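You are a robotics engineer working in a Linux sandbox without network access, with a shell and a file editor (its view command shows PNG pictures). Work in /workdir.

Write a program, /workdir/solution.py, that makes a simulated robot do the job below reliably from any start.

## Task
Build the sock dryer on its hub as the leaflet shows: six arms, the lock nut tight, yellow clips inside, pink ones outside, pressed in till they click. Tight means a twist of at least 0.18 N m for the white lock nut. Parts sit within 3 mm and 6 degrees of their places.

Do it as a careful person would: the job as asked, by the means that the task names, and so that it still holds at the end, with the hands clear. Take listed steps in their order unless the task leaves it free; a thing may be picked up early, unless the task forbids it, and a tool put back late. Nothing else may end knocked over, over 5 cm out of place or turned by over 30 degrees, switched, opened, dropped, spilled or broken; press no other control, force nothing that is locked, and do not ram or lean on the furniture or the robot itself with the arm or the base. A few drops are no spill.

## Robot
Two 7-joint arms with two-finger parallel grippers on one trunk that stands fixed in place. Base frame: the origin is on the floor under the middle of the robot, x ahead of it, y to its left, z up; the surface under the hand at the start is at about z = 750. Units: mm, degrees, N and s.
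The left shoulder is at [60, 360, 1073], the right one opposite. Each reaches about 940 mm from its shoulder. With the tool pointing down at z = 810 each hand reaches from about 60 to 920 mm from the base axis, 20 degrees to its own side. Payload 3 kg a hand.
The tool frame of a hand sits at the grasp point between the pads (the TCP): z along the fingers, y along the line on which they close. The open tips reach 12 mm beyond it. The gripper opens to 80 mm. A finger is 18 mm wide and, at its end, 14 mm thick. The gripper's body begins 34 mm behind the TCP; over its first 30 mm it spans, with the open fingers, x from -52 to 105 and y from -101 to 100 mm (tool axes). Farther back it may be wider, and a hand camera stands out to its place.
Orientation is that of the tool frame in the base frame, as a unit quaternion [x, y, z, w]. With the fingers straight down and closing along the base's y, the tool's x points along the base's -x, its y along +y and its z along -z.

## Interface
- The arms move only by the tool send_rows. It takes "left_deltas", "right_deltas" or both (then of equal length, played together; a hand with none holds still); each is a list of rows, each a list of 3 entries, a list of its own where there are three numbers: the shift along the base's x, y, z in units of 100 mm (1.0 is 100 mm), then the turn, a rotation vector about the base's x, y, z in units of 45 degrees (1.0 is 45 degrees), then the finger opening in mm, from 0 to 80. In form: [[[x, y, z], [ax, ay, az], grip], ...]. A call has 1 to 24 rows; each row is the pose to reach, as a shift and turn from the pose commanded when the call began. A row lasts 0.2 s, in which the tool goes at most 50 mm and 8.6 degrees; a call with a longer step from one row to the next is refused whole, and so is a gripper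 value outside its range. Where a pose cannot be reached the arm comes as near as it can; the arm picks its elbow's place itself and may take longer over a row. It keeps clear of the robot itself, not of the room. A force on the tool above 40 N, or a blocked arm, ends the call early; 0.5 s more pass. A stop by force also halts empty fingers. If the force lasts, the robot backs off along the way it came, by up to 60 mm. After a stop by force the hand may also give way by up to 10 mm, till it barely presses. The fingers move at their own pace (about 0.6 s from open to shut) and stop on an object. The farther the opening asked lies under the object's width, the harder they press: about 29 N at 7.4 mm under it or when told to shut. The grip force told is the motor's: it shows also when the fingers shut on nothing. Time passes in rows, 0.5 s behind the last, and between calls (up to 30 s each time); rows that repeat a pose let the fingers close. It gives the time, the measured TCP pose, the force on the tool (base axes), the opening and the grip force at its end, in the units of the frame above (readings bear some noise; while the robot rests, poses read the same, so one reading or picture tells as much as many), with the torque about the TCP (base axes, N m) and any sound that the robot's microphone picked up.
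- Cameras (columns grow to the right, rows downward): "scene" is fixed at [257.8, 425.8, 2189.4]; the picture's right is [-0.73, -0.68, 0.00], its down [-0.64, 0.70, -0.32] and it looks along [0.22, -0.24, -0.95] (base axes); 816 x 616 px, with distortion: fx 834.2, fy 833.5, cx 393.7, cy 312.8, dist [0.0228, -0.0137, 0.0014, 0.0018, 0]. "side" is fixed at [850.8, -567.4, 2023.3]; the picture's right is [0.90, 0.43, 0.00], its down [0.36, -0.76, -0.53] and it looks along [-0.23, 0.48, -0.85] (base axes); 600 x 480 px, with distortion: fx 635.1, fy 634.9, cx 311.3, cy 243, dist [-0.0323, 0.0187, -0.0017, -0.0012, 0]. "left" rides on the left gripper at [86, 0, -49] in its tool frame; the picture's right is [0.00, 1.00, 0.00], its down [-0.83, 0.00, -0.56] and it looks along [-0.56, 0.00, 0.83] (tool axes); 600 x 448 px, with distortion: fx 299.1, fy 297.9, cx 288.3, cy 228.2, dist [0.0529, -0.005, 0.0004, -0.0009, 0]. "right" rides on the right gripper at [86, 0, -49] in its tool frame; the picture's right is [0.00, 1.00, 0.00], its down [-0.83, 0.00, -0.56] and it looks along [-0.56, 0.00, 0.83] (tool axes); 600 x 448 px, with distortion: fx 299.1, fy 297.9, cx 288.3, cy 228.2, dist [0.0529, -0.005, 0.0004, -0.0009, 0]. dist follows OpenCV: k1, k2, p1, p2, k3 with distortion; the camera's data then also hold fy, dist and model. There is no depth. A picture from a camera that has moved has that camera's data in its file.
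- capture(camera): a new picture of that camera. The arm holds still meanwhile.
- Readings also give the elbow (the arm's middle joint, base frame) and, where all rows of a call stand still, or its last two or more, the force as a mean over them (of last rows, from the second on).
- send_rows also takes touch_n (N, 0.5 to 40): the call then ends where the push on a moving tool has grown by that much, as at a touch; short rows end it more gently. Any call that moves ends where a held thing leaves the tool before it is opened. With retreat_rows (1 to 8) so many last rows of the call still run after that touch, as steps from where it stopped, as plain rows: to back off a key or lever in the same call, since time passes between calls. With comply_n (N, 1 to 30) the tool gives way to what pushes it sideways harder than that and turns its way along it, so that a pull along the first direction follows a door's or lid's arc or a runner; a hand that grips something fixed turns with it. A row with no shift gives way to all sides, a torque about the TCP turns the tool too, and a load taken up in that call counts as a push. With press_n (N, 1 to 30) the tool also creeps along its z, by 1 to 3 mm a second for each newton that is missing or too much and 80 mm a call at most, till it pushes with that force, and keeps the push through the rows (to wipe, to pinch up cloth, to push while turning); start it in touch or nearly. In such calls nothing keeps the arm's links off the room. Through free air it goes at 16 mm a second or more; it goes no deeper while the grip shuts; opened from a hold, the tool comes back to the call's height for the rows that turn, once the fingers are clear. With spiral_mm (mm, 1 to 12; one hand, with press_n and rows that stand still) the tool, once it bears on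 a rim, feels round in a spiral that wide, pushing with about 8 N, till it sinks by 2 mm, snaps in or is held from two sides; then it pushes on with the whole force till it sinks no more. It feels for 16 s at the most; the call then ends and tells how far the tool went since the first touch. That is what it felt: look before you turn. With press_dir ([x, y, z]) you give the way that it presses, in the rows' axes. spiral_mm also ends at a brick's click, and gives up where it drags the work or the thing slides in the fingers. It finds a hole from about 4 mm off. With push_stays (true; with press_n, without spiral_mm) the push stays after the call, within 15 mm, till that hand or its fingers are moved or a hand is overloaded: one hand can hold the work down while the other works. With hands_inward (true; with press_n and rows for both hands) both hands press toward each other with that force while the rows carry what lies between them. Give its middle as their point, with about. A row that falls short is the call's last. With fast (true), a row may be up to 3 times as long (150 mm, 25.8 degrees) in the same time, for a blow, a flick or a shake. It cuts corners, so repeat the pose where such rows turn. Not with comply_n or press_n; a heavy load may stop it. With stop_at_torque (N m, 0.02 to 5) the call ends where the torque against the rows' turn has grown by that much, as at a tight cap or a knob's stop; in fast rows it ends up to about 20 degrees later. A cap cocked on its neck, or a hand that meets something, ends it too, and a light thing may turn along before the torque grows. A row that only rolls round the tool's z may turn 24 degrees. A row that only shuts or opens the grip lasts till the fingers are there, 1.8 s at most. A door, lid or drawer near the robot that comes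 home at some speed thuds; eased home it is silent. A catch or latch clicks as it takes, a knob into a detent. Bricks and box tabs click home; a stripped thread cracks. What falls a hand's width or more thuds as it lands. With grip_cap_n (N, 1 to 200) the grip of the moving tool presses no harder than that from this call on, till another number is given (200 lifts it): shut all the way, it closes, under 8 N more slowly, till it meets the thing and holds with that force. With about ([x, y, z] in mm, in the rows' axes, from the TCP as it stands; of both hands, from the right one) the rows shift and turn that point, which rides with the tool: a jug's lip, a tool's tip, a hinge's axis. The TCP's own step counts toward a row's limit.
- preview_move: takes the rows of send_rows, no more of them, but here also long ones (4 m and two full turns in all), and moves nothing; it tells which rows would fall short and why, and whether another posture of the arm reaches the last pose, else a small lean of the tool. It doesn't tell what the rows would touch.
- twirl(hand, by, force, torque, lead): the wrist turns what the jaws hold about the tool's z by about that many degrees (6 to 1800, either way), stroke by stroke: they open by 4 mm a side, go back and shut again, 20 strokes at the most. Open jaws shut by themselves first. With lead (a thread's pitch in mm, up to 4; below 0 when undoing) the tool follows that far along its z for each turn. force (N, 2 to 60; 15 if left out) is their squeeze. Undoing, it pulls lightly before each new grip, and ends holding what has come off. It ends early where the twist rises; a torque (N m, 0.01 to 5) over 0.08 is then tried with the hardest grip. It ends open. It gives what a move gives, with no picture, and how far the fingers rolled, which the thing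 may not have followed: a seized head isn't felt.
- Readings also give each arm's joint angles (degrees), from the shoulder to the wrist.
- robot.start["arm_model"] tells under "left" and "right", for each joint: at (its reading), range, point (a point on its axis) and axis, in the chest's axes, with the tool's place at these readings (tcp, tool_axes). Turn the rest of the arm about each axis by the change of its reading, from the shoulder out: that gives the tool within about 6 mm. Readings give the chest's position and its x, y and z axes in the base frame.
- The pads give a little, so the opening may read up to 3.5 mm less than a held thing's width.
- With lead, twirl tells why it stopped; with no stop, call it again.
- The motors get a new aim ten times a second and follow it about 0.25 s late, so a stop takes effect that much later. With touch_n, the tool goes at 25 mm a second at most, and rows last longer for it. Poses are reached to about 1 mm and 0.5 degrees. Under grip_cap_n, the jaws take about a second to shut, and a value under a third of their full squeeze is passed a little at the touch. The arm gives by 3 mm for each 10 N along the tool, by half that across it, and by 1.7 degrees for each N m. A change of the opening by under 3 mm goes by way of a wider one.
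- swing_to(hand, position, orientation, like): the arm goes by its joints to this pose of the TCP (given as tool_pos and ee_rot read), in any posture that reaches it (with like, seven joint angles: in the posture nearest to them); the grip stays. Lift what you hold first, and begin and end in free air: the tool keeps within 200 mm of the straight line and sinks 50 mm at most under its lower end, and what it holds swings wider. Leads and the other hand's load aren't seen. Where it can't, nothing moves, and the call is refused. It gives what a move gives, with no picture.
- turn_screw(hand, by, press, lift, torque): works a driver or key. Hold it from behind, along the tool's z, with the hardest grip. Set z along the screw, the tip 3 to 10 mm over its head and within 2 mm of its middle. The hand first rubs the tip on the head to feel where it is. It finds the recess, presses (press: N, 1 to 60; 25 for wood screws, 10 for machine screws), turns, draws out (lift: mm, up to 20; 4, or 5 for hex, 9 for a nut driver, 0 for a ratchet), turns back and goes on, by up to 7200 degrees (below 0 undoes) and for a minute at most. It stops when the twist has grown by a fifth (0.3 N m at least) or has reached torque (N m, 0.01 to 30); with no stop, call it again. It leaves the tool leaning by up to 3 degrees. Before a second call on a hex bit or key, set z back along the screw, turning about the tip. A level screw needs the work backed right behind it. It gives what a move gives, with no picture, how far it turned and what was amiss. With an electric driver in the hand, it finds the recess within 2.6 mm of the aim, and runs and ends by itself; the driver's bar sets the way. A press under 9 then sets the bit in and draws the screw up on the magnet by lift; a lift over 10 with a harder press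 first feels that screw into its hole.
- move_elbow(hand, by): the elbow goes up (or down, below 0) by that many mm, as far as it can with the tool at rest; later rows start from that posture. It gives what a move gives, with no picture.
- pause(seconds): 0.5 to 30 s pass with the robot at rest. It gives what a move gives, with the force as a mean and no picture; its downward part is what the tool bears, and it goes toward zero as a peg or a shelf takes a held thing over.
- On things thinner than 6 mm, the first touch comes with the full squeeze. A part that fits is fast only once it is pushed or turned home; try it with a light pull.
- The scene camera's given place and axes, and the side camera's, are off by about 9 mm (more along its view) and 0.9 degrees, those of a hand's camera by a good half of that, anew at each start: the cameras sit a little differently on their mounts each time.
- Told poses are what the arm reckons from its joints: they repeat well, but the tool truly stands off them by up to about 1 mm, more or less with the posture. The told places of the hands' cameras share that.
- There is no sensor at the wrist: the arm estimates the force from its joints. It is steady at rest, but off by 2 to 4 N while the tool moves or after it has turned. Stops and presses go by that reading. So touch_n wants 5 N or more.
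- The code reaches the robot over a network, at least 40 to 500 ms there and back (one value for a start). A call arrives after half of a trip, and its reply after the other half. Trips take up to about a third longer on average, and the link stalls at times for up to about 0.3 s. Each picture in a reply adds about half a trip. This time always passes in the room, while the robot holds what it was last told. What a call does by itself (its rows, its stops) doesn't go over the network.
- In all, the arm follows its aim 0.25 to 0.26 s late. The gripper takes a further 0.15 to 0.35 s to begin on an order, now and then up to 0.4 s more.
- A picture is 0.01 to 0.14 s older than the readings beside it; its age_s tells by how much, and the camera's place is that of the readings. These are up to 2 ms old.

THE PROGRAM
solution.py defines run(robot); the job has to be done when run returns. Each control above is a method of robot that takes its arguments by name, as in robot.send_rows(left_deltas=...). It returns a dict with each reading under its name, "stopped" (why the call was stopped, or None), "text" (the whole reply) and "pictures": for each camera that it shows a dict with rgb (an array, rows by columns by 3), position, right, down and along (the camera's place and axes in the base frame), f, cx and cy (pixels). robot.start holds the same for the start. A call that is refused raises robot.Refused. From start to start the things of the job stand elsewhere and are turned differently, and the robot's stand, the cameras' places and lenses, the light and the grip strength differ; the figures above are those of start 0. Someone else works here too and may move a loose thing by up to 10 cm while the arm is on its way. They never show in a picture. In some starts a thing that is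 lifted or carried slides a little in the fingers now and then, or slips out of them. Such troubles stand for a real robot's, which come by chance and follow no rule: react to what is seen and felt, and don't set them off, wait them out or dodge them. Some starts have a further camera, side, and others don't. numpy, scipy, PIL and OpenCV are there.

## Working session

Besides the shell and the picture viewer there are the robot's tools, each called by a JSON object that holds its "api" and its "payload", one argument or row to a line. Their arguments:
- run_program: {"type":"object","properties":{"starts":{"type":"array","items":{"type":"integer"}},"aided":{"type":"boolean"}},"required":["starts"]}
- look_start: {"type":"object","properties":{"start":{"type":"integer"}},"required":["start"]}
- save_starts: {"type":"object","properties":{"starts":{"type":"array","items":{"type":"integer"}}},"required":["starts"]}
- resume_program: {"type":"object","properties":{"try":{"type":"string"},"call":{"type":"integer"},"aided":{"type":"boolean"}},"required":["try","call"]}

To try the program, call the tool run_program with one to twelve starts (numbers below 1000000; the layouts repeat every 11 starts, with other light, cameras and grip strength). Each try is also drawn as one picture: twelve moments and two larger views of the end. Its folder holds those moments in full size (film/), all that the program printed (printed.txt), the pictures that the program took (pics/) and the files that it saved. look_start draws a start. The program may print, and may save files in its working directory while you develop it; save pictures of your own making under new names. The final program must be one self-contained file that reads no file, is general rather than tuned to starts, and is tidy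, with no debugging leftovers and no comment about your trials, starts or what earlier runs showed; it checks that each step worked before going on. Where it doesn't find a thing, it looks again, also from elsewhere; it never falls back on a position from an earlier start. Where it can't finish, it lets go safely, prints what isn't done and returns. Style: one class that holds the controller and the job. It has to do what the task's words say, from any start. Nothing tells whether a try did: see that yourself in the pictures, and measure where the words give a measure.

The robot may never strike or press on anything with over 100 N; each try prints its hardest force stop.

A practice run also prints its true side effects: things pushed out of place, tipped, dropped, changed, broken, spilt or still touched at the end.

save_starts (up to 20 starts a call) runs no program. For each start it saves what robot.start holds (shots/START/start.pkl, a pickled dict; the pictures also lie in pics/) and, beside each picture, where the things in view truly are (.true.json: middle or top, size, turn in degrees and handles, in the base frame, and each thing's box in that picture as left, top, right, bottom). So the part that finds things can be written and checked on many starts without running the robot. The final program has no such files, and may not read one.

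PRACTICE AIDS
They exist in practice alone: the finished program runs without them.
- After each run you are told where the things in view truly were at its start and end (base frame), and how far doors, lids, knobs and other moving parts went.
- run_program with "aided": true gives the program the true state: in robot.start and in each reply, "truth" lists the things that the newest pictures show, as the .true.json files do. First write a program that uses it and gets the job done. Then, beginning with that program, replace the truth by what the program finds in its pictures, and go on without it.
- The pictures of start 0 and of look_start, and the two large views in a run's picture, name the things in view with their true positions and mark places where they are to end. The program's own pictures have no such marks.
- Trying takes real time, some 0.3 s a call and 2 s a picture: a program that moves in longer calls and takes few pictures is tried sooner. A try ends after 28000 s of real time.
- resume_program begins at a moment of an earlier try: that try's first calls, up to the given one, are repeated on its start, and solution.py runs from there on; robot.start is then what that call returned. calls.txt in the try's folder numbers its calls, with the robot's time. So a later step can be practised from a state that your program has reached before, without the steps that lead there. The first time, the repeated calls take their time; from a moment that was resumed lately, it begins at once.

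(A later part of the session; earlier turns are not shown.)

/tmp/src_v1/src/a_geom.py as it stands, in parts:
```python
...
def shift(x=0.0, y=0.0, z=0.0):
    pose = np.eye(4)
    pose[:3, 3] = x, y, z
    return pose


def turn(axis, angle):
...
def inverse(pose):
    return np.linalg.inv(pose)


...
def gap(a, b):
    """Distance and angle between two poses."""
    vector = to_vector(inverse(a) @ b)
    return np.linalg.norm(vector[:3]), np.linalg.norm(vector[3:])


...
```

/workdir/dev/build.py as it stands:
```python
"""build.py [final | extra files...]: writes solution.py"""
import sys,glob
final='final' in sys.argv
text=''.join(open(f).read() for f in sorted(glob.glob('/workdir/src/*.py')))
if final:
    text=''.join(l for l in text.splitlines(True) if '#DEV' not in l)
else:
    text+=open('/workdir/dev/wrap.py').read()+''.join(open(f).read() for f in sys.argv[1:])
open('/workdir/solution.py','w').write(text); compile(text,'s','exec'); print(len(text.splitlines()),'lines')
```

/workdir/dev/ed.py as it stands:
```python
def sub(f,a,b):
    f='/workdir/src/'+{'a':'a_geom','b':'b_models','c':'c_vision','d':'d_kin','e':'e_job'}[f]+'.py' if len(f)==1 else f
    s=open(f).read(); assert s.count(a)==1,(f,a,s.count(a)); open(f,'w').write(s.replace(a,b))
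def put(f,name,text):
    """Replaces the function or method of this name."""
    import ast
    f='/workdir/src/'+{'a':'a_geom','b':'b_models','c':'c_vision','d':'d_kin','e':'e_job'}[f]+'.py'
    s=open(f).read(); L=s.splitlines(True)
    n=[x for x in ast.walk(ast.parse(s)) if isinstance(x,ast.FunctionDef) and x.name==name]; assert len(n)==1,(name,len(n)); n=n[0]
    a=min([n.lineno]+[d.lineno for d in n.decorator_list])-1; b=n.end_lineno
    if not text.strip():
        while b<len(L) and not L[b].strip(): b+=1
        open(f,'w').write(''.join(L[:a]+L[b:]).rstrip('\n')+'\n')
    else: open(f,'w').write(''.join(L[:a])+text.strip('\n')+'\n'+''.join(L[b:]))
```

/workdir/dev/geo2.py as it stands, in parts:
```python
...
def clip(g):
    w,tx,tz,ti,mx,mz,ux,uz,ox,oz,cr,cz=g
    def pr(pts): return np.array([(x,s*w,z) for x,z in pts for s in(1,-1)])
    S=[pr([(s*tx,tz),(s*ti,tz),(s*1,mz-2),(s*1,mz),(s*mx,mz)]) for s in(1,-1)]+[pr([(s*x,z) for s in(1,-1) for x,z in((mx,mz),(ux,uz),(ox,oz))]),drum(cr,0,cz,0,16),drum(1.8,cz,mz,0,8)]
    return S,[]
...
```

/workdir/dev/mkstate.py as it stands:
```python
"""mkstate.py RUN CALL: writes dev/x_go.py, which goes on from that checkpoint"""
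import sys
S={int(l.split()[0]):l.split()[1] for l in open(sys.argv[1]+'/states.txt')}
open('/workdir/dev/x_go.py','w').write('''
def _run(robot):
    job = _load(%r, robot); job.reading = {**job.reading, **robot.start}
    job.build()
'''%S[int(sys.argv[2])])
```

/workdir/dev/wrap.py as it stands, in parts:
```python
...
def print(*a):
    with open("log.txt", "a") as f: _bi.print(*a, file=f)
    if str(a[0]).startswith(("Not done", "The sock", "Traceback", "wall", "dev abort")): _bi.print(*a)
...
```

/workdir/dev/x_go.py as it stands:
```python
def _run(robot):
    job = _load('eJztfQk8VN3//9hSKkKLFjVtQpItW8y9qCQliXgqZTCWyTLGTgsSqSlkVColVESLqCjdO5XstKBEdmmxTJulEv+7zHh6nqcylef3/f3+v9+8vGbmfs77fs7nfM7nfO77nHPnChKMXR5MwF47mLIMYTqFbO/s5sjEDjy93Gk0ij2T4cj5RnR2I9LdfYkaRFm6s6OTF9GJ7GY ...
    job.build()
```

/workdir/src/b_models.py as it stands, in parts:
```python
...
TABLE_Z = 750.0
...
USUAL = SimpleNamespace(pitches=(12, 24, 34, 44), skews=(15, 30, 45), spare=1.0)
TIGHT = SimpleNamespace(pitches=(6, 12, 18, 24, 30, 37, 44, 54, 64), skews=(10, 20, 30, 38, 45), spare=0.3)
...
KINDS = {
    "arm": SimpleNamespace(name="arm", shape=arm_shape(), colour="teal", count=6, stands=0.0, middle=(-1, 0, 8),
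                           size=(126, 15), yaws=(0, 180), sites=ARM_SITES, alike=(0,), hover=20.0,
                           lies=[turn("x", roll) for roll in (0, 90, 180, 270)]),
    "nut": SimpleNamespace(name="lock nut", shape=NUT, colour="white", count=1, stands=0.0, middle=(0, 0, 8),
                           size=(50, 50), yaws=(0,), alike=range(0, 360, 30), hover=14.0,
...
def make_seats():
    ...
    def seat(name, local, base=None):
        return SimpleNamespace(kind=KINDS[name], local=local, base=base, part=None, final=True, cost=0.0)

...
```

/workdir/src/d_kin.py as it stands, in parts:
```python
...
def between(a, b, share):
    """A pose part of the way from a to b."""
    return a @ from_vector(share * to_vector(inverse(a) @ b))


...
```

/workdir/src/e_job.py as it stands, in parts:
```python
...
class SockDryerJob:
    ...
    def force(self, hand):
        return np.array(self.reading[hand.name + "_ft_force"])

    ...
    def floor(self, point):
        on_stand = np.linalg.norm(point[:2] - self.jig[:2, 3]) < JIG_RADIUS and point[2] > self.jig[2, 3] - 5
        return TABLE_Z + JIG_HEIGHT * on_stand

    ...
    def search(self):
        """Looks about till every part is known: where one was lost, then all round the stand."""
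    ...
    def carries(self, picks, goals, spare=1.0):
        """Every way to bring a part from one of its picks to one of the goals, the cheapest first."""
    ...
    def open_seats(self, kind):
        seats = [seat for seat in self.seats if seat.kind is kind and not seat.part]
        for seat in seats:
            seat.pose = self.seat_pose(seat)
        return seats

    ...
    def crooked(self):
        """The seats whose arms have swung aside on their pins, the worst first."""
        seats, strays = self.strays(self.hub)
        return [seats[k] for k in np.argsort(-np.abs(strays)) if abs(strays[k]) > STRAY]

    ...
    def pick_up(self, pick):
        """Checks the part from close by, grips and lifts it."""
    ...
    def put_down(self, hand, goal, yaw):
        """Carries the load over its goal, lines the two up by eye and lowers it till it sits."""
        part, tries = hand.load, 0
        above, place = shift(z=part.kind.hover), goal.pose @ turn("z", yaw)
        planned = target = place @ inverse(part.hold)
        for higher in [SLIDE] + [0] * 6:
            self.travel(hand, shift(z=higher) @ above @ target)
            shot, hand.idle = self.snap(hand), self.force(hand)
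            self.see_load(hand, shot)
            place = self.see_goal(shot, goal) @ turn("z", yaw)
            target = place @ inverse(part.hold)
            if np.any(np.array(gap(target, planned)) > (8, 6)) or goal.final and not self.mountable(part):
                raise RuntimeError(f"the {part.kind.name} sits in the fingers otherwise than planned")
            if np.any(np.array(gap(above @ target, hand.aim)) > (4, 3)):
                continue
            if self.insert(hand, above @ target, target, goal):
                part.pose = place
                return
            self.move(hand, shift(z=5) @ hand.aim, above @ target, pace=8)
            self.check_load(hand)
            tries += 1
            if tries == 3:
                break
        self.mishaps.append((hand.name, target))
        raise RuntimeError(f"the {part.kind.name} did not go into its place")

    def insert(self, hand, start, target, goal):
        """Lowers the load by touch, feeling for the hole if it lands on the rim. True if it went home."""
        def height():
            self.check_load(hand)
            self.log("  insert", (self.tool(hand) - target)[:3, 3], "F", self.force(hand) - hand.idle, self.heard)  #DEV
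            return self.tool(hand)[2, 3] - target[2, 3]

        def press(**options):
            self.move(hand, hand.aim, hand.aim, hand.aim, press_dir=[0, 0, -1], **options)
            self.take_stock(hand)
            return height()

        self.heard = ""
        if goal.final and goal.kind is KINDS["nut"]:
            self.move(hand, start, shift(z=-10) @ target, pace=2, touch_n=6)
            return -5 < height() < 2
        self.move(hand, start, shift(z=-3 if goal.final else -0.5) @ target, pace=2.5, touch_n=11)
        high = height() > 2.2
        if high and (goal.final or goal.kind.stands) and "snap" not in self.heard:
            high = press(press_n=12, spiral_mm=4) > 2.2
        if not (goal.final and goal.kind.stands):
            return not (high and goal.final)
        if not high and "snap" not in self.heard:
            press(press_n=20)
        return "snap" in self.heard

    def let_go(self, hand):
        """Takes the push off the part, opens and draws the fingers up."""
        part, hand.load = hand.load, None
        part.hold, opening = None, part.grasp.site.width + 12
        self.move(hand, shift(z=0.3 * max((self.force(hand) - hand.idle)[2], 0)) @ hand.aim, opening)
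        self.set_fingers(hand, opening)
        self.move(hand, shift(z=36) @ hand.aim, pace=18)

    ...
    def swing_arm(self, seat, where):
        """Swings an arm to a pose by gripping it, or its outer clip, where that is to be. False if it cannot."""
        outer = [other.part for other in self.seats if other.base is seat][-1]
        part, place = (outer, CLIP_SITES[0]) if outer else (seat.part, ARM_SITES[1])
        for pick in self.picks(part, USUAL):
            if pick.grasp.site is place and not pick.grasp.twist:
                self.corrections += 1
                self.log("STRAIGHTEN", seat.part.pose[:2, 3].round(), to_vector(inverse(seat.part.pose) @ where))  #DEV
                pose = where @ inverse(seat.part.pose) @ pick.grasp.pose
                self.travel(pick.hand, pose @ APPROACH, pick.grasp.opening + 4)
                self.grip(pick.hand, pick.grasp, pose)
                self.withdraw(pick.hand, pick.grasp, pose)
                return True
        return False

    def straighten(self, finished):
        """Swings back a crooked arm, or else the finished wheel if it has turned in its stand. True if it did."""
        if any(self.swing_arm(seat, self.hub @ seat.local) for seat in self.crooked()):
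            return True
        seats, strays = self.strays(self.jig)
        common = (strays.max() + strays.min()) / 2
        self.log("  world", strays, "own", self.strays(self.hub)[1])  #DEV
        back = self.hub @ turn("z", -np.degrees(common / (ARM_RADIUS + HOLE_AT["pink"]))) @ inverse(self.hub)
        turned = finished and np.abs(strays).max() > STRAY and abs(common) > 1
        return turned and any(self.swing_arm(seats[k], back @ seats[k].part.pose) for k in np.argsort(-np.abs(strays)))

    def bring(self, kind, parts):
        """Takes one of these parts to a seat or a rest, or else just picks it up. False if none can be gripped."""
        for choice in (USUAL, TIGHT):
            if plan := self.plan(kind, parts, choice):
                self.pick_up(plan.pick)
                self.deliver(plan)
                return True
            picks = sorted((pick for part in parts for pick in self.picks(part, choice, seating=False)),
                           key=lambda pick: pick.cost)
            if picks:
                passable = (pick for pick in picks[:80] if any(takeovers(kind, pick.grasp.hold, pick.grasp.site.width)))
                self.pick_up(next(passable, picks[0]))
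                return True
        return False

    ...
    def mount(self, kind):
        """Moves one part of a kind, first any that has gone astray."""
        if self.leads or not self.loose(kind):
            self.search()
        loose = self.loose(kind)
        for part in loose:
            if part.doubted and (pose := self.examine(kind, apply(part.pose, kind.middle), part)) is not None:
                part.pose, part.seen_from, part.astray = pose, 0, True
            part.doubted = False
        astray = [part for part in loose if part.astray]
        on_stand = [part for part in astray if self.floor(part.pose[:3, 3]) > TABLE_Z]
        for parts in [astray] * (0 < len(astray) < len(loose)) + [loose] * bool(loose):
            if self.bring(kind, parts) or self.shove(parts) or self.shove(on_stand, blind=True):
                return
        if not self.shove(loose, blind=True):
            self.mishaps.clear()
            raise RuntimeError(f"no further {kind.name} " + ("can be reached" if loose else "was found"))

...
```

```bash
cd /workdir; grep -v "seen yellow\|seen pink\|look " runs/034_start78/log.txt | head -70 | cut -c1-200
```

```text
[4 739s]   seen arm [-0.3   2.34  0.    1.73] score 0.11 view 0.72 col 0.21
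[7 750s]   seen arm [ 0.37  2.05 -0.    2.43] score 0.68 view 0.72 col 0.84
[10 758s]   seen arm [-0.17  2.32 -0.    2.32] score 0.75 view 0.69 col 0.89
[10 758s] EXAMINED pink clip [616.   3. 840.] [642.58 -13.09 843.95   0.35  -0.29 -27.1 ] score 0.7 0.71
[10 758s] PICK pink clip right [643. -13. 844.   0.  -0. -27.] site (0, 0, 38) [1. 0. 0.] lean 0 twist 0 cost 28
[12 767s]   hover [-0.05  0.26 -0.   -0.   -0.   -1.43] d 138.93 known True
[13 771s]   grip 12.8 32.5 [-0.3 -2.1 -1.7] [ 0.45  0.26  0.7   0.21 -0.01  0.06]
[14 772s]   to seat [642. -13.] cost 28
[16 774s]   load [-0.48  0.4  -0.73  2.16  0.73  0.01] score 0.57 merit 0.25 0.55
[16 774s]   seen arm [-0.1   3.15 -0.    3.22] score 0.01 view 0.76 col 0.05
[18 776s]   load [ 0.13 -0.01 -0.02  0.14 -0.08  0.08] score 0.57 merit 0.56 0.6
[18 776s]   seen arm [ 0.09  2.78 -0.    3.27] score 0.03 view 0.75 col 0.4
    [19] send_rows: stopped in row 10 (right hand): the force on the tool changed by as much as was asked | 
[19 779s]   insert [ 0.6  -0.77  1.92] F [0.  0.4 5.2] 
[20 780s]   insert [ 1.   -0.27  1.22] F [-0.3 -0.8 18.5] 
[23 783s]   load [-1.58 -0.1   0.78 -0.94  2.47  0.29] score 0.51 merit 0.5 0.54
[23 783s]   seen arm [-0.58 -1.75 -0.   -1.42] score 0.11 view 0.76 col 0.51
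[25 785s]   load [ 0.06  0.08 -0.17  0.69  0.29  0.07] score 0.53 merit 0.52 0.56
[25 785s]   seen arm [ 0.25  3.32 -0.    2.11] score 0.22 view 0.74 col 0.47
[26 789s]   insert [1.08 0.13 1.39] F [ 2.8  1.2 10.6] 
[27 790s]   insert [1.38 0.33 1.39] F [ 1.7 -0.5 18.8] 
[30 793s]   load [ 0.19 -0.18  1.41 -1.18 -1.05  0.4 ] score 0.5 merit 0.42 0.49
[30 793s]   seen arm [ 0.29 -0.92 -0.   -0.58] score 0.16 view 0.76 col 0.48
[32 795s]   load [ 0.39  0.06 -0.16  0.77 -0.1  -0.09] score 0.52 merit 0.51 0.55
[32 795s]   seen arm [ 0.75  2.17 -0.    2.77] score 0.22 view 0.75 col 0.49
    [33] send_rows: stopped in row 10 (right hand): the force on the tool changed by as much as was asked | 
[33 798s]   insert [1.22 0.34 2.02] F [ 2.9 -3.6  1. ] 
[34 800s]   insert [1.82 0.44 0.82] F [-2.  -6.1 19.7] 
Planning anew: the pink clip did not go into its place.
[35 801s]   to seat [639. 120.] cost 2
    [36] send_rows:  | heard: pop
[37 805s]   load [ 0.5  -0.08  3.75  0.65 11.    0.25] score 0.58 merit -0.04 0.58
[37 805s]   seen arm [ 0.01 -1.94 -0.   -1.83] score 0.07 view 0.74 col 0.56
Planning anew: the pink clip sits in the fingers otherwise than planned.
[37 805s]   to seat [639. 120.] cost 1
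[39 807s]   load [-0.31  0.01  0.22 -0.08  0.15  0.04] score 0.55 merit 0.55 0.59
[39 807s]   seen arm [-0.29 -1.9   0.   -2.25] score 0.05 view 0.78 col 0.42
[41 809s]   load [ 0.03  0.02 -0.04 -0.05 -0.02  0.03] score 0.56 merit 0.56 0.6
[41 809s]   seen arm [-0.14 -0.18 -0.    0.24] score 0.04 view 0.77 col 0.43
[42 813s]   insert [-0.26  0.6  -3.19] F [-1.3 -1.1  3.8] 
[43 814s]   insert [ 0.04  0.7  -6.99] F [-4.3 -2.2 18.5] 
[46 817s]   load [-0.23 -0.07  0.04 -0.81  0.22  0.11] score 0.51 merit 0.51 0.55
[46 817s]   seen arm [-0.38  2.17  0.    2.37] score 0.05 view 0.66 col 0.43
[48 819s]   load [ 0.25 -0.08 -0.15 -0.3  -0.21 -0.03] score 0.49 merit 0.49 0.53
[48 819s]   seen arm [-0.24 -0.22 -0.    0.26] score 0.04 view 0.77 col 0.44
[49 822s]   insert [ 0.34 -0.23 -3.89] F [ 1.1  0.7 -1. ] 
[50 824s]   insert [ 1.14  0.07 -7.09] F [-2.9 -3.4 14.5] 
[53 827s]   load [ 0.07 -0.08 -0.08 -0.87 -0.11 -0.02] score 0.52 merit 0.52 0.56
[53 827s]   seen arm [-0.03  2.44  0.    2.32] score 0.05 view 0.66 col 0.44
[55 829s]   load [ 0.26 -0.05 -0.15 -0.17 -0.22 -0.13] score 0.52 merit 0.52 0.56
[55 829s]   seen arm [-0.19 -0.27 -0.    0.29] score 0.05 view 0.77 col 0.44
[56 832s]   insert [ 0.6   0.13 -3.74] F [-1.   4.4 -0.8] 
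[57 834s]   insert [ 0.8   0.43 -6.94] F [-3.1 -1.2 18.6] 
Planning anew: the pink clip did not go into its place.
[58 836s]   to seat [642. -13.] cost 35
[60 839s]   load [-0.65 -0.09  0.3  -0.34  0.68 -0.04] score 0.53 merit 0.53 0.57
[60 839s]   seen arm [-0.28  0.93  0.    1.24] score 0.02 view 0.78 col 0.23
[62 841s]   load [ 0.01 -0.01 -0.01 -0.07 -0.03 -0.14] score 0.53 merit 0.53 0.57
[62 841s]   seen arm [-0.24  1.89  0.    2.1 ] score 0.03 view 0.76 col 0.28
[63 845s]   insert [-0.45  0.24 -3.47] F [ 1.  -2.9  0.7] 
[64 846s]   insert [ 0.25  0.74 -5.77] F [-3.  -6.2 18.1] 
[67 849s]   load [-4.86  0.04  3.37 -0.14  4.55 -0.02] score 0.5 merit 0.44 0.48
[67 849s]   seen arm [ 0.24  2.19 -0.    2.16] score 0.03 view 0.7 col 0.32
[69 851s]   load [ 0.66 -0.08 -0.33 -0.03 -0.39 -0.03] score 0.46 merit 0.45 0.49
[69 851s]   seen arm [-0.22 -1.83  0.   -1.61] score 0.03 view 0.79 col 0.37
[70 855s]   insert [-0.08  0.1  -2.81] F [-1.1  1.6 -2.5] 
[71 856s]   insert [ 0.42  0.5  -7.41] F [-4.8 -1.6 16.2] 
[74 859s]   load [ 0.17  0.   -0.06 -0.04 -0.05 -0.08] score 0.44 merit 0.42 0.46
[74 859s]   seen arm [0.01 1.74 0.   1.42] score 0.05 view 0.7 col 0.4
[76 861s]   load [ 0.02 -0.01 -0.03 -0.04  0.11 -0.04] score 0.45 merit 0.44 0.48
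```

```bash
cd /workdir; grep -n -A8 "^def racked\|^def support" src/*.py; grep -l "heard: .*pop" runs/*/log.txt; grep -h "heard: " runs/0[12][0-9]*/log.txt | sed 's/.*heard: //' | sort | uniq -c; grep -h -B1 "insert .*\] $" runs/01[3569]*/log.txt | grep "insert" | awk '{print}' | python3 -c "
import sys,re,numpy as np
for l in sys.stdin:
    m=re.search(r'insert \[(.*?)\] F \[(.*?)\] (.*)',l); v=np.array(m[1].split(),float); f=np.array(m[2].split(),float)
    if f[2]>16 and 'snap' not in l: print(l.strip())
" | head
```

```text
src/d_kin.py:117:def racked(part):
src/d_kin.py-118-    """Whether a clip stands in a hole of its rack."""
src/d_kin.py-119-    return bool(part.kind.stands) and part.pose[2, 2] > 0.98 and abs(part.pose[2, 3] - TABLE_Z - RACK_TOP) < 3
src/d_kin.py-120-
src/d_kin.py-121-
src/d_kin.py:122:def support(part):
src/d_kin.py-123-    """The height of what a part rests on."""
src/d_kin.py-124-    return TABLE_Z + RACK_TOP if racked(part) else max(apply(part.pose, part.kind.shape.points)[:, 2].min(), TABLE_Z)
src/d_kin.py-125-
src/d_kin.py-126-
src/d_kin.py-127-def grasps(kind, pose, floor, choice):
src/d_kin.py-128-    """The ways to grip a part that lies at this pose, from a PLAIN, USUAL or TIGHT choice.
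src/d_kin.py-129-
src/d_kin.py-130-    Each has the tool's pose, the way out from it, and hold: the part's pose in the shut hand."""
runs/032_start78/log.txt
runs/034_start78/log.txt
    837 snap
     35 thud
[246 756s]   insert [3.24 3.05 0.99] F [-3.2  0.9 18.2]
[255 788s]   insert [ 2.48  2.63 -0.09] F [-4.1 -0.2 18.9]
[277 862s]   insert [5.87 5.73 1.65] F [-6.4  0.8 19.7]
[298 926s]   insert [ 2.29 -0.33  1.74] F [-2.7 -3.8 19.4]
[329 1018s]   insert [ 1.77 -0.22  1.08] F [-3.6 -2.3 20.3]
[338 1028s]   insert [1.33 0.33 1.82] F [-4.6  0.7 20.9]
[345 1036s]   insert [1.12 0.19 1.57] F [-2.5 -3.1 18.5]
[354 1068s]   insert [1.36 0.91 1.37] F [-2.  -2.  18.9]
[362 1093s]   insert [ 4.41 -3.12  1.09] F [-3.9  1.5 18. ]
[372 1120s]   insert [ 1.11 -1.4   0.61] F [-2.7  1.1 19.7]
```

```bash
cd /workdir; python3 - <<'E'
import sys; sys.path.insert(0,'dev')
from ed import *
sub('e','''        self.heard = ""
        if goal.final and goal.kind is KINDS["nut"]:''','''        if goal.final and goal.kind is KINDS["nut"]:''')
sub('e','''        part, tries = hand.load, 0
''','''        part, tries, self.heard = hand.load, 0, ""
''')
sub('e','''    def bring(self, kind, parts):
''','''    def press_home(self, clip, seat):
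        """Presses in a clip that stands in its seat. It may have clicked already, and would then lift the wheel."""
        picks = self.picks(clip, USUAL) or self.picks(clip, TIGHT)
        if not picks:
            raise RuntimeError(f"the {clip.kind.name} cannot be reached to press it in")
        hand, picks[0].out, self.heard = picks[0].hand, [], ""
        self.pick_up(picks[0])
        hand.idle = self.force(hand)
        if self.insert(hand, hand.aim, hand.aim, seat) or (clip.pose - seat.pose)[2, 3] < 1:
            clip.seat, seat.part = seat, clip
            self.let_go(hand)

    def bring(self, kind, parts):
''')
sub('e','''        on_stand = [part for part in astray if self.floor(part.pose[:3, 3]) > TABLE_Z]
''','''        on_stand = [part for part in astray if self.floor(part.pose[:3, 3]) > TABLE_Z]
        for part, seat in product(on_stand, self.open_seats(kind)):
            if kind.stands and gap(part.pose, seat.pose)[0] < 6:
                self.press_home(part, seat)
                return
''')
E
python3 dev/mkstate.py runs/032_start78 244; python3 dev/build.py dev/x_go.py
```

```text
2136 lines
```

{"api": "resume_program", "payload": {
  "try": "032_start78",
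  "call": 244
}}

```text
start 78: the program ran to its end; ended at 1038 s after 142 calls; force stops 1, the hardest at 55 N; side effects: none; picture: runs/035_start78/film.png
truly, at the start (base frame, mm): teal dryer arm middle [369.0, 258.0, 758.0], turned -160.0 degrees; teal dryer arm middle [422.0, 348.0, 758.0], turned 20.0 degrees; teal dryer arm middle [411.0, 448.0, 758.0], turned 150.0 degrees; teal dryer arm middle [515.0, 320.0, 758.0], turned 92.0 degrees; teal dryer arm middle [655.0, 272.0, 758.0], turned 9.0 degrees; teal dryer arm middle [643.0, 393.0, 758.0], turned 43.0 degrees; yellow swivel clip middle [373.0, -143.0, 788.0], turned 2.0 degrees; yellow swivel clip middle [387.0, -186.0, 788.0], turned 13.0 degrees; yellow swivel clip middle [400.0, -229.0, 788.0], turned 24.0 degrees; yellow swivel clip middle [417.0, -129.0, 788.0], turned 5.0 degrees; yellow swivel clip middle [431.0, -172.0, 788.0], turned 16.0 degrees; yellow swivel clip middle [444.0, -215.0, 788.0], turned 27.0 degrees; pink swivel clip middle [549.0, -216.0, 788.0], turned -3.0 degrees; pink swivel clip middle [558.0, -260.0, 788.0], turned 8.0 degrees; pink swivel clip middle [567.0, -304.0, 788.0], turned 19.0 degrees; pink swivel clip middle [594.0, -207.0, 788.0], turned 0.0 degrees
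truly, at the end (base frame, mm): teal dryer arm middle [446.0, 9.0, 836.0], turned -151.0 degrees; teal dryer arm middle [593.0, 9.0, 836.0], turned -29.0 degrees; teal dryer arm middle [447.0, 93.0, 836.0], turned 149.0 degrees; teal dryer arm middle [519.0, 135.0, 836.0], turned 90.0 degrees; teal dryer arm middle [519.0, -34.0, 836.0], turned -90.0 degrees; teal dryer arm middle [592.0, 92.0, 836.0], turned 30.0 degrees; yellow swivel clip middle [446.0, 93.0, 867.0], turned -30.0 degrees; yellow swivel clip middle [593.0, 92.0, 867.0], turned 29.0 degrees; yellow swivel clip middle [519.0, -35.0, 867.0], turned 89.0 degrees; yellow swivel clip middle [593.0, 9.0, 867.0], turned -29.0 degrees; yellow swivel clip middle [446.0, 8.0, 867.0], turned 29.0 degrees; yellow swivel clip middle [519.0, 135.0, 867.0], turned 91.0 degrees; pink swivel clip middle [400.0, -17.0, 867.0], turned 29.0 degrees; pink swivel clip middle [401.0, 120.0, 867.0], turned 149.0 degrees; pink swivel clip middle [519.0, -87.0, 867.0], turned 89.0 degrees; pink swivel clip middle [638.0, 118.0, 867.0], turned 30.0 degrees
Not done: an arm stands a little crooked.
wall 461 cpu 33
```

```bash
cd /workdir; grep -v "seen yellow\|seen pink\|look \|  load" runs/035_start78/log.txt | head -22 | cut -c1-200;  grep "world\|STRAI\|yaw\|limit\|Plann" runs/035_start78/log.txt | head -40 | cut -c1-200
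```

```text
    [1] send_rows:  | heard: pop
[4 739s]   seen arm [-0.22  1.69 -0.    1.53] score 0.12 view 0.68 col 0.25
[7 750s]   seen arm [-0.08  0.82 -0.    2.04] score 0.71 view 0.71 col 0.86
[10 759s]   seen arm [-0.5   0.91 -0.    1.7 ] score 0.75 view 0.66 col 0.88
[10 759s] EXAMINED pink clip [614.   2. 840.] [640.96 -14.44 845.27   0.04  -0.2   53.76] score 0.63 0.63
[10 759s] PICK pink clip right [641. -14. 845.   0.  -0.  54.] site (0, 0, 38) [0. 1. 0.] lean 0 twist 0 cost 12
[12 770s]   hover [ 0.21  0.44 -0.   -0.   -0.   -0.22] d 139.1 known True
[13 774s]   grip 11.8 32.5 [-0.3  0.2 -0.3] [-0.31 -0.55 -0.18 -0.21  0.31 -0.13]
    [14] send_rows:  | heard: snap
[14 775s]   insert [ 0.53  0.03 -1.12] F [ 0.3 -0.3  5.8] snap
[16 778s] PICK pink clip left [ 594. -207.  766.   -0.    0.  179.] site (0, 0, 38) [0. 1. 0.] lean 0 twist 0 cost 23
[20 791s]   hover [ 0.76 -0.15  0.    0.    0.   -1.44] d 136.18 known True
[21 794s]   grip 11.8 33.2 [-0.7  2.   2.2] [-0.86 -0.2  -0.2   0.11  0.11 -0.04]
[22 796s]   to seat [639. 120.] cost 23
[24 800s]   seen arm [-1.39 -0.34  0.   -0.21] score 0.84 view 0.46 col 0.94
[26 802s]   seen arm [-1.61 -0.6  -0.    0.03] score 0.78 view 0.41 col 0.91
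    [27] send_rows:  | heard: snap
[27 805s]   insert [-0.07 -0.04  0.52] F [-2.3  0.6  8.1] snap
[32 811s]   hub [-0.28  0.18  0.4 ] score 0.84 view 0.22
[32 811s]   yaw 0.38
[32 811s]   seen arm [ 0.22  0.21 -0.    0.03] score 0.7 view 0.44 col 0.94
[32 811s]   seen arm [ 0.1   0.71 -0.    0.53] score 0.75 view 0.42 col 0.93
[32 811s]   yaw 0.38
[32 811s] STRAIGHTEN [595.  10.] [-0.68 -2.19  0.    0.   -0.   -2.16]
[38 824s]   yaw 0.43
[38 824s] STRAIGHTEN [595.  10.] [-0.55 -2.28  0.    0.   -0.   -2.04]
[44 836s]   yaw 0.42
[44 836s] STRAIGHTEN [596.  10.] [-0.72 -2.19 -0.   -0.    0.   -1.89]
[50 848s]   yaw 0.51
[50 848s] STRAIGHTEN [595.  10.] [-0.44 -2.19 -0.   -0.    0.   -1.87]
[56 860s]   yaw 0.52
[56 860s] STRAIGHTEN [595.  10.] [-0.41 -2.02 -0.   -0.    0.   -1.79]
[62 872s]   yaw 0.4
[62 872s] STRAIGHTEN [596.   9.] [ 0.08 -1.8  -0.   -0.    0.   -1.57]
[68 884s]   yaw 0.47
[68 884s] STRAIGHTEN [596.   9.] [-0.37 -1.83  0.    0.   -0.   -1.47]
[74 896s]   yaw 0.5
[74 896s] STRAIGHTEN [596.   9.] [-0.84 -1.84 -0.    0.   -0.   -1.34]
[80 908s]   yaw 0.51
[80 908s] STRAIGHTEN [596.   9.] [-0.58 -1.75  0.    0.   -0.   -1.36]
[86 921s]   yaw 0.47
[86 921s] STRAIGHTEN [596.   9.] [-0.57 -1.71  0.    0.   -0.   -1.37]
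[92 933s]   yaw 0.46
[92 933s] STRAIGHTEN [595.   9.] [-0.63 -1.53 -0.   -0.    0.   -1.25]
[98 945s]   yaw 0.53
[98 945s] STRAIGHTEN [595.  10.] [ 0.01 -1.54 -0.   -0.    0.   -1.18]
[104 958s]   yaw 0.38
[104 958s] STRAIGHTEN [595.  10.] [ 0.26 -1.61  0.    0.   -0.   -1.33]
[110 970s]   yaw 0.49
[110 970s] STRAIGHTEN [595.  10.] [ 0.02 -1.62  0.    0.   -0.   -1.26]
[116 982s]   yaw 0.56
[116 982s] STRAIGHTEN [595.  10.] [ 0.17 -1.34  0.    0.   -0.   -1.17]
[122 994s]   yaw 0.46
[122 994s] STRAIGHTEN [594.  10.] [ 0.31 -1.6   0.    0.   -0.   -1.26]
[128 1006s]   yaw 0.49
[128 1006s] STRAIGHTEN [595.  10.] [ 0.22 -1.36  0.    0.   -0.   -1.13]
[134 1018s]   yaw 0.33
[134 1018s] STRAIGHTEN [595.  10.] [ 0.24 -1.43  0.    0.   -0.   -1.15]
[140 1031s]   yaw 0.38
```

```bash
cd /workdir; for f in runs/01[3569]*/log.txt runs/02[012]*/log.txt runs/03[23]*/log.txt; do n=$(grep -c STRAIGHTEN $f); [ $n -gt 0 ] && echo "$f: $(grep STRAIGHTEN $f | sed -E 's/^\[([0-9]+) .*STRAIGHTEN \[([^]]*)\].* ([-0-9.]+) *\]/\1:(\2)\3/' | tr -s ' ' | tr '\n' ' ' | cut -c1-420)"; done; grep -n -A12 "^def between" src/d_kin.py
```

```text
runs/013_start11/log.txt: [162 512s] STRAIGHTEN [594. 140.] [168 525s] STRAIGHTEN [595. 141.] [174 537s] STRAIGHTEN [596. 143.] [180 549s] STRAIGHTEN [669. 185.] 
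runs/013_start18/log.txt: [139 462s] STRAIGHTEN [348. 4.] [145 476s] STRAIGHTEN [495. 10.] [151 489s] STRAIGHTEN [492. 95.] 
runs/013_start19/log.txt: [144 568s] STRAIGHTEN [716. -16.] [150 584s] STRAIGHTEN [645. -62.] [156 598s] STRAIGHTEN [ 648. -146.] [162 615s] STRAIGHTEN [ 723. -186.] [168 628s] STRAIGHTEN [ 795. -141.] [174 645s] STRAIGHTEN [792. -56.] 
runs/013_start21/log.txt: [233 774s] STRAIGHTEN [745. -89.] [328 1020s] STRAIGHTEN [744. -90.] 
runs/013_start23/log.txt: [116 413s] STRAIGHTEN [592. 95.] [122 427s] STRAIGHTEN [593. 94.] [128 439s] STRAIGHTEN [594. 92.] [134 452s] STRAIGHTEN [520. 134.] 
runs/013_start24/log.txt: [258 812s] STRAIGHTEN [597. -93.] 
runs/013_start25/log.txt: [118 444s] STRAIGHTEN [742. -55.] [124 457s] STRAIGHTEN [743. -57.] [130 469s] STRAIGHTEN [744. -58.] 
runs/013_start27/log.txt: [127 457s] STRAIGHTEN [692. -57.] [133 470s] STRAIGHTEN [692. -58.] [139 481s] STRAIGHTEN [693. -60.] [145 494s] STRAIGHTEN [ 619. -187.] [151 505s] STRAIGHTEN [620. -17.] [157 517s] STRAIGHTEN [547. -59.] [163 530s] STRAIGHTEN [ 546. -143.] 
runs/013_start29/log.txt: [263 791s] STRAIGHTEN [348. 6.] 
runs/015_start35/log.txt: [145 509s] STRAIGHTEN [748. -92.] [151 521s] STRAIGHTEN [669. 34.] [157 535s] STRAIGHTEN [746. -94.] [163 550s] STRAIGHTEN [744. -10.] [169 563s] STRAIGHTEN [597. -8.] 
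runs/015_start36/log.txt: [130 447s] STRAIGHTEN [ 744. -142.] [136 459s] STRAIGHTEN [742. -58.] [142 471s] STRAIGHTEN [ 742. -145.] 
runs/015_start39/log.txt: [126 475s] STRAIGHTEN [567. 34.] [132 489s] STRAIGHTEN [568. 34.] 
runs/015_start40/log.txt: [133 455s] STRAIGHTEN [348. 7.] 
runs/015_start41/log.txt: [157 563s] STRAIGHTEN [ 795. -141.] [163 575s] STRAIGHTEN [645. -60.] [170 593s] STRAIGHTEN [ 794. -142.] [177 609s] STRAIGHTEN [646. -58.] 
runs/015_start43/log.txt: [156 552s] STRAIGHTEN [742. -6.] [162 566s] STRAIGHTEN [744. -92.] [168 581s] STRAIGHTEN [670. 34.] [174 597s] STRAIGHTEN [744. -8.] [180 611s] STRAIGHTEN [743. -94.] 
runs/016_start46/log.txt: [157 590s] STRAIGHTEN [595. -9.] [163 608s] STRAIGHTEN [596. -7.] [169 621s] STRAIGHTEN [596. -91.] 
runs/016_start47/log.txt: [120 420s] STRAIGHTEN [741. -55.] [126 434s] STRAIGHTEN [743. -57.] [132 445s] STRAIGHTEN [ 743. -142.] [205 587s] STRAIGHTEN [597. -55.] [211 599s] STRAIGHTEN [596. -57.] 
runs/016_start48/log.txt: [136 476s] STRAIGHTEN [667. 135.] [144 497s] STRAIGHTEN [669. 135.] [150 509s] STRAIGHTEN [744. 93.] [156 525s] STRAIGHTEN [743. 8.] 
runs/016_start49/log.txt: [126 482s] STRAIGHTEN [692. -56.] [132 495s] STRAIGHTEN [693. -57.] [138 509s] STRAIGHTEN [693. -58.] [144 523s] STRAIGHTEN [620. -16.] 
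runs/016_start50/log.txt: [143 538s] STRAIGHTEN [642. -4.] [149 553s] STRAIGHTEN [643. -5.] [155 565s] STRAIGHTEN [643. -5.] [286 838s] STRAIGHTEN [644. -5.] 
runs/016_start51/log.txt: [121 447s] STRAIGHTEN [345. 90.] [127 461s] STRAIGHTEN [349. 5.] [133 476s] STRAIGHTEN [417. 135.] [140 495s] STRAIGHTEN [495. 11.] [146 510s] STRAIGHTEN [492. 96.] [152 524s] STRAIGHTEN [422. -34.] 
runs/016_start52/log.txt: [153 537s] STRAIGHTEN [644. -60.] [159 550s] STRAIGHTEN [ 647. -145.] [165 566s] STRAIGHTEN [792. -56.] [171 579s] STRAIGHTEN [717. -15.] [177 590s] STRAIGHTEN [ 794. -141.] 
runs/019_start55/log.txt: 148:(742. 144.)-1.67 156:(743. 142.)-1.56 
runs/019_start58/log.txt: 121:( 745. -140.)-1.55 189:( 597. -143.)-1.25 196:( 596. -142.)-1.41 265:( 744. -142.)-1.36 271:( 596. -140.)0.69 
runs/019_start59/log.txt: 126:(595. 90.)-1.66 132:(597. 92.)-1.55 138:(597. 93.)-1.39 144:(597. 9.)-1.12 
runs/019_start60/log.txt: 128:( 696. -139.)-1.62 135:( 695. -141.)-1.59 141:( 694. -142.)-1.6 147:(695. -58.)-1.22 215:( 621. -184.)-1.37 221:( 620. -184.)-1.18 290:(696. -58.)0.95 
runs/019_start61/log.txt: 258:(645. -92.)-0.46 
runs/019_start62/log.txt: 155:(491. 96.)-2.34 161:(495. 11.)-1.86 167:(416. 135.)-1.88 175:(348. 5.)-1.6 245:(495. 10.)-1.48 317:(348. 6.)-1.37 323:(495. 10.)-0.65 329:(493. 95.)-0.62 335:(420. -34.)1.06 341:(493. 95.)-0.76 347:(345. 91.)-0.78 353:(494. 10.)-0.57 359:(422. -35.)-0.74 
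runs/019_start63/log.txt: 147:(717. -16.)-1.68 153:( 722. -185.)-1.23 285:( 795. -140.)-1.49 292:( 722. -184.)-1.02 298:(793. -56.)-1. 304:( 794. -140.)-0.85 310:(645. -59.)-0.8 
runs/019_start64/log.txt: 292:(618. 35.)-1.05 
runs/019_start66/log.txt: 148:(672. 185.)1.06 155:(670. 185.)1.04 
runs/019_start67/log.txt: 246:(518. 136.)-0.56 
runs/022_start34/log.txt: 135:(593. 95.)-1.69 141:(594. 93.)-1.71 391:(592. 5.)1.37 397:(593. 7.)0.47 
runs/022_start35/log.txt: 150:(667. 34.)-1.75 156:(598. -94.)-1.84 162:(671. 34.)-1.88 168:(597. -9.)-1.66 174:(745. -9.)-1.85 180:( 670. -136.)-1.47 
runs/022_start36/log.txt: 141:(594. -61.)-1.63 147:(594. -58.)-1.69 153:( 668. -185.)-1.46 159:(742. -58.)-1.63 274:( 742. -143.)-1.4 
runs/022_start39/log.txt: 367:(567. 35.)-1.32 373:( 571. -135.)-0.75 
runs/022_start40/log.txt: 147:(417. 135.)-1.84 157:(491. 95.)-1.57 164:(348. 3.)-1.59 284:(495. 10.)-1.98 290:(423. -35.)-1.39 398:(348. 4.)-2.03 404:(345. 90.)-1.78 410:(418. 135.)-0.96 416:(493. 94.)-0.86 422:(494. 9.)-0.87 428:(347. 5.)-0.78 434:(418. 135.)-0.76 440:(422. -35.)-0.66 
runs/022_start41/log.txt: 165:(717. -16.)-1.86 171:(719. -16.)-1.72 
runs/022_start42/log.txt: 136:(695. -90.)-1.47 142:(694. -92.)-1.26 528:(548. -93.)-0.82 
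runs/032_start1029/log.txt: 128:(495. -11.)-2.08 134:(567. 34.)-2.08 140:(644. -90.)-1.79 147:(641. -6.)-1.76 153:( 573. -135.)-1.92 159:(497. -95.)-1.31 289:( 572. -135.)-1.15 295:(498. -94.)-1.07 
runs/032_start1053/log.txt: 155:(646. -60.)-1.39 288:( 648. -145.)-1.14 294:( 722. -186.)-0.81 300:( 794. -141.)-0.73 306:(646. -59.)-0.68 
runs/032_start1054/log.txt: 136:(547. -93.)-1.39 
runs/032_start1080/log.txt: 140:(745. -91.)-1.43 146:(744. -94.)-1.52 280:(595. -92.)0.44 
runs/032_start22/log.txt: 152:(594. 139.)-1.73 158:(595. 141.)-1.68 229:(596. 142.)-1.4 304:(668. 185.)-1.47 
58:def between(a, b, share):
59-    """A pose part of the way from a to b."""
60-    return a @ from_vector(share * to_vector(inverse(a) @ b))
61-
62-
63-def box_distance(points, boxes):
64-    """The least distance from points to boxes; below zero if one lies inside."""
65-    if not len(points):
66-        return np.inf
67-    beyond = np.maximum(boxes[:, :1] - points, points - boxes[:, 1:])
68-    return float((np.linalg.norm(np.maximum(beyond, 0), axis=2) + np.minimum(beyond.max(2), 0)).min())
69-
70-
```

```bash
cd /workdir; python3 - <<'E'
import sys; sys.path.insert(0,'dev')
from ed import *
sub('b','part=None, final=True, cost=0.0)','part=None, final=True, cost=0.0, swings=0)')
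sub('e','''                self.corrections += 1
''','''                self.corrections, seat.swings = self.corrections + 1, seat.swings + 1
''')
sub('e','pick.grasp.opening + 4)','pick.grasp.opening + 2 * gap(pose, pick.grasp.pose)[0])')
sub('e','''        """Swings back a crooked arm, or else the finished wheel if it has turned in its stand. True if it did."""
        if any(self.swing_arm(seat, self.hub @ seat.local) for seat in self.crooked()):
            return True
''','''        """Swings back a crooked arm, or else the finished wheel if it has turned in its stand. True if it did.

        An arm that has sprung back is swung a little past its place."""
        for seat in self.crooked():
            if self.swing_arm(seat, between(seat.part.pose, self.hub @ seat.local, 1 + 0.25 * min(seat.swings, 4))):
                return True
''')
E
python3 dev/mkstate.py runs/032_start78 244; sed -i 's/^    job.build()/    [setattr(s, "swings", 0) for s in job.seats]\n    job.build()/' dev/x_go.py; python3 dev/build.py dev/x_go.py
```

```text
2140 lines
```

{"api": "resume_program", "payload": {
  "try": "032_start78",
  "call": 244
}}

```text
start 78: the program ran to its end; ended at 1037 s after 142 calls; force stops 1, the hardest at 55 N; side effects: none; picture: runs/036_start78/film.png
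truly, at the start (base frame, mm): teal dryer arm middle [369.0, 258.0, 758.0], turned -160.0 degrees; teal dryer arm middle [422.0, 348.0, 758.0], turned 20.0 degrees; teal dryer arm middle [411.0, 448.0, 758.0], turned 150.0 degrees; teal dryer arm middle [515.0, 320.0, 758.0], turned 92.0 degrees; teal dryer arm middle [655.0, 272.0, 758.0], turned 9.0 degrees; teal dryer arm middle [643.0, 393.0, 758.0], turned 43.0 degrees; yellow swivel clip middle [373.0, -143.0, 788.0], turned 2.0 degrees; yellow swivel clip middle [387.0, -186.0, 788.0], turned 13.0 degrees; yellow swivel clip middle [400.0, -229.0, 788.0], turned 24.0 degrees; yellow swivel clip middle [417.0, -129.0, 788.0], turned 5.0 degrees; yellow swivel clip middle [431.0, -172.0, 788.0], turned 16.0 degrees; yellow swivel clip middle [444.0, -215.0, 788.0], turned 27.0 degrees; pink swivel clip middle [549.0, -216.0, 788.0], turned -3.0 degrees; pink swivel clip middle [558.0, -260.0, 788.0], turned 8.0 degrees; pink swivel clip middle [567.0, -304.0, 788.0], turned 19.0 degrees; pink swivel clip middle [594.0, -207.0, 788.0], turned 0.0 degrees
truly, at the end (base frame, mm): teal dryer arm middle [447.0, 9.0, 836.0], turned -151.0 degrees; teal dryer arm middle [594.0, 9.0, 836.0], turned -29.0 degrees; teal dryer arm middle [447.0, 93.0, 836.0], turned 150.0 degrees; teal dryer arm middle [520.0, 135.0, 836.0], turned 90.0 degrees; teal dryer arm middle [520.0, -34.0, 836.0], turned -90.0 degrees; teal dryer arm middle [593.0, 92.0, 836.0], turned 30.0 degrees; yellow swivel clip middle [447.0, 93.0, 867.0], turned -30.0 degrees; yellow swivel clip middle [594.0, 92.0, 867.0], turned 29.0 degrees; yellow swivel clip middle [520.0, -35.0, 867.0], turned 89.0 degrees; yellow swivel clip middle [595.0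, 9.0, 867.0], turned -29.0 degrees; yellow swivel clip middle [447.0, 8.0, 867.0], turned 29.0 degrees; yellow swivel clip middle [520.0, 135.0, 867.0], turned 91.0 degrees; pink swivel clip middle [401.0, -17.0, 867.0], turned 29.0 degrees; pink swivel clip middle [402.0, 119.0, 867.0], turned 149.0 degrees; pink swivel clip middle [520.0, -87.0, 867.0], turned 89.0 degrees; pink swivel clip middle [639.0, 118.0, 867.0], turned 31.0 degrees
The sock dryer is built.
wall 440 cpu 32
```

```bash
cd /workdir; grep "world\|STRAI\|yaw\|limit\|Plann\|EXAM\|PICK\|heard\|SHOVE" runs/036_start78/log.txt | head -50 | cut -c1-200
```

```text
    [1] send_rows:  | heard: pop
[10 758s] EXAMINED pink clip [614.   2. 840.] [641.07 -14.42 845.14   0.12  -0.09  53.45] score 0.64 0.64
[10 758s] PICK pink clip right [641. -14. 845.   0.  -0.  53.] site (0, 0, 38) [0. 1. 0.] lean 0 twist 0 cost 12
    [14] send_rows:  | heard: snap
[16 775s] PICK pink clip left [ 594. -207.  766.   -0.    0.  179.] site (0, 0, 38) [0. 1. 0.] lean 0 twist 0 cost 23
    [27] send_rows:  | heard: snap
[32 808s]   yaw 0.3
[32 808s] STRAIGHTEN [596.  10.] [-0.5  -2.29 -0.    0.   -0.   -2.15]
[38 822s]   yaw 0.49
[38 822s] STRAIGHTEN [596.  10.] [-0.87 -2.78 -0.    0.    0.   -2.47]
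[44 834s]   yaw 0.48
[44 834s] STRAIGHTEN [596.  10.] [-1.33 -3.37 -0.    0.    0.   -3.1 ]
[50 846s]   yaw 0.61
[50 846s] STRAIGHTEN [596.  10.] [-1.38 -3.62 -0.    0.    0.   -3.25]
[56 859s]   yaw 0.53
[56 859s] STRAIGHTEN [596.  10.] [-1.25 -4.22 -0.    0.    0.   -3.57]
[62 870s]   yaw 0.46
[62 870s] STRAIGHTEN [596.   9.] [-1.5  -3.96  0.    0.   -0.   -3.55]
[68 883s]   yaw 0.42
[68 883s] STRAIGHTEN [596.   9.] [-1.22 -3.84  0.    0.   -0.   -3.52]
[74 895s]   yaw 0.54
[74 895s] STRAIGHTEN [596.  10.] [-1.04 -3.72  0.    0.   -0.   -3.21]
[80 907s]   yaw 0.49
[80 907s] STRAIGHTEN [596.  10.] [-1.66 -3.64 -0.    0.   -0.   -3.  ]
[86 920s]   yaw 0.46
[86 920s] STRAIGHTEN [596.  10.] [-1.54 -3.76 -0.    0.    0.   -3.02]
[92 932s]   yaw 0.38
[92 932s] STRAIGHTEN [595.  10.] [-1.   -4.1  -0.   -0.    0.   -3.49]
[98 944s]   yaw 0.55
[98 944s] STRAIGHTEN [595.  10.] [-0.99 -3.58 -0.   -0.    0.   -2.81]
[104 956s]   yaw 0.49
[104 956s] STRAIGHTEN [595.  10.] [-0.99 -3.71 -0.   -0.    0.   -3.26]
[110 968s]   yaw 0.68
[110 968s] STRAIGHTEN [595.  10.] [-0.11 -3.31  0.    0.   -0.   -2.85]
[116 981s]   yaw 0.53
[116 981s]   world [ 0.29  1.16 -0.12  0.21  0.86  4.01] own [-0.84  0.51 -0.9  -1.18 -1.03  2.24]
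[116 981s] STRAIGHTEN [596.   9.] [-0.01 -1.21 -0.    0.    0.   -0.81]
[122 993s]   yaw 0.36
[122 993s] STRAIGHTEN [596.   9.] [-0.63 -3.27  0.    0.   -0.   -2.57]
[128 1005s]   yaw 0.43
[128 1005s]   world [ 0.28  1.05 -0.27  0.03  0.93  3.41] own [-0.63  0.64 -0.8  -1.13 -0.73  1.86]
[128 1005s] STRAIGHTEN [596.   9.] [-0.   -0.98 -0.    0.    0.   -0.66]
[134 1017s]   yaw 0.47
[134 1017s]   world [ 0.39  1.08 -0.17  0.1   0.89  3.44] own [-0.67  0.55 -0.76 -1.1  -0.83  1.77]
[134 1017s] STRAIGHTEN [596.   9.] [-0.01 -1.02 -0.    0.    0.   -0.68]
[140 1030s]   yaw 0.43
```

```bash
cd /workdir; python3 - <<'E'
import sys; sys.path.insert(0,'dev')
from ed import *
put('e','press_home','''
    def press_home(self, clip, seat):
        """Lines up and presses in a clip that stands in its seat. If it has clicked, lifting it would lift the wheel."""
        plans = self.carries(self.picks(clip, USUAL), [seat], TIGHT.spare)
        if not plans:
            raise RuntimeError(f"the {clip.kind.name} cannot be reached to press it in")
        pick, hand = plans[0].pick, plans[0].pick.hand
        pick.out, self.heard = [], ""
        self.pick_up(pick)
        hand.idle, off = self.force(hand), (clip.pose - seat.pose)[:3, 3]
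        target = shift(*off) @ seat.pose @ turn("z", plans[0].yaw) @ inverse(clip.hold)
        if self.insert(hand, target, target, seat) or off[2] < 1:
            clip.seat, seat.part, clip.pose = seat, clip, seat.pose
            self.let_go(hand)
''')
E
python3 dev/build.py dev/x_go.py
```

```text
2142 lines
```

{"api": "resume_program", "payload": {
  "try": "032_start78",
  "call": 244
}}

```text
start 78: the program ran to its end; ended at 828 s after 40 calls; force stops 1, the hardest at 55 N; side effects: none; picture: runs/037_start78/film.png
truly, at the start (base frame, mm): teal dryer arm middle [369.0, 258.0, 758.0], turned -160.0 degrees; teal dryer arm middle [422.0, 348.0, 758.0], turned 20.0 degrees; teal dryer arm middle [411.0, 448.0, 758.0], turned 150.0 degrees; teal dryer arm middle [515.0, 320.0, 758.0], turned 92.0 degrees; teal dryer arm middle [655.0, 272.0, 758.0], turned 9.0 degrees; teal dryer arm middle [643.0, 393.0, 758.0], turned 43.0 degrees; yellow swivel clip middle [373.0, -143.0, 788.0], turned 2.0 degrees; yellow swivel clip middle [387.0, -186.0, 788.0], turned 13.0 degrees; yellow swivel clip middle [400.0, -229.0, 788.0], turned 24.0 degrees; yellow swivel clip middle [417.0, -129.0, 788.0], turned 5.0 degrees; yellow swivel clip middle [431.0, -172.0, 788.0], turned 16.0 degrees; yellow swivel clip middle [444.0, -215.0, 788.0], turned 27.0 degrees; pink swivel clip middle [549.0, -216.0, 788.0], turned -3.0 degrees; pink swivel clip middle [558.0, -260.0, 788.0], turned 8.0 degrees; pink swivel clip middle [567.0, -304.0, 788.0], turned 19.0 degrees; pink swivel clip middle [594.0, -207.0, 788.0], turned 0.0 degrees
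truly, at the end (base frame, mm): teal dryer arm middle [446.0, 9.0, 836.0], turned -151.0 degrees; teal dryer arm middle [594.0, 7.0, 836.0], turned -30.0 degrees; teal dryer arm middle [447.0, 93.0, 836.0], turned 149.0 degrees; teal dryer arm middle [521.0, 134.0, 836.0], turned 90.0 degrees; teal dryer arm middle [519.0, -34.0, 836.0], turned -91.0 degrees; teal dryer arm middle [593.0, 91.0, 836.0], turned 29.0 degrees; yellow swivel clip middle [447.0, 93.0, 867.0], turned -31.0 degrees; yellow swivel clip middle [594.0, 91.0, 867.0], turned 29.0 degrees; yellow swivel clip middle [519.0, -35.0, 867.0], turned 89.0 degrees; yellow swivel clip middle [594.0, 7.0, 867.0], turned -30.0 degrees; yellow swivel clip middle [446.0, 9.0, 867.0], turned 29.0 degrees; yellow swivel clip middle [521.0, 135.0, 867.0], turned 90.0 degrees; pink swivel clip middle [400.0, -16.0, 867.0], turned 29.0 degrees; pink swivel clip middle [402.0, 120.0, 867.0], turned 149.0 degrees; pink swivel clip middle [518.0, -87.0, 867.0], turned 89.0 degrees; pink swivel clip middle [639.0, 117.0, 867.0], turned 30.0 degrees
The sock dryer is built.
wall 152 cpu 10
```

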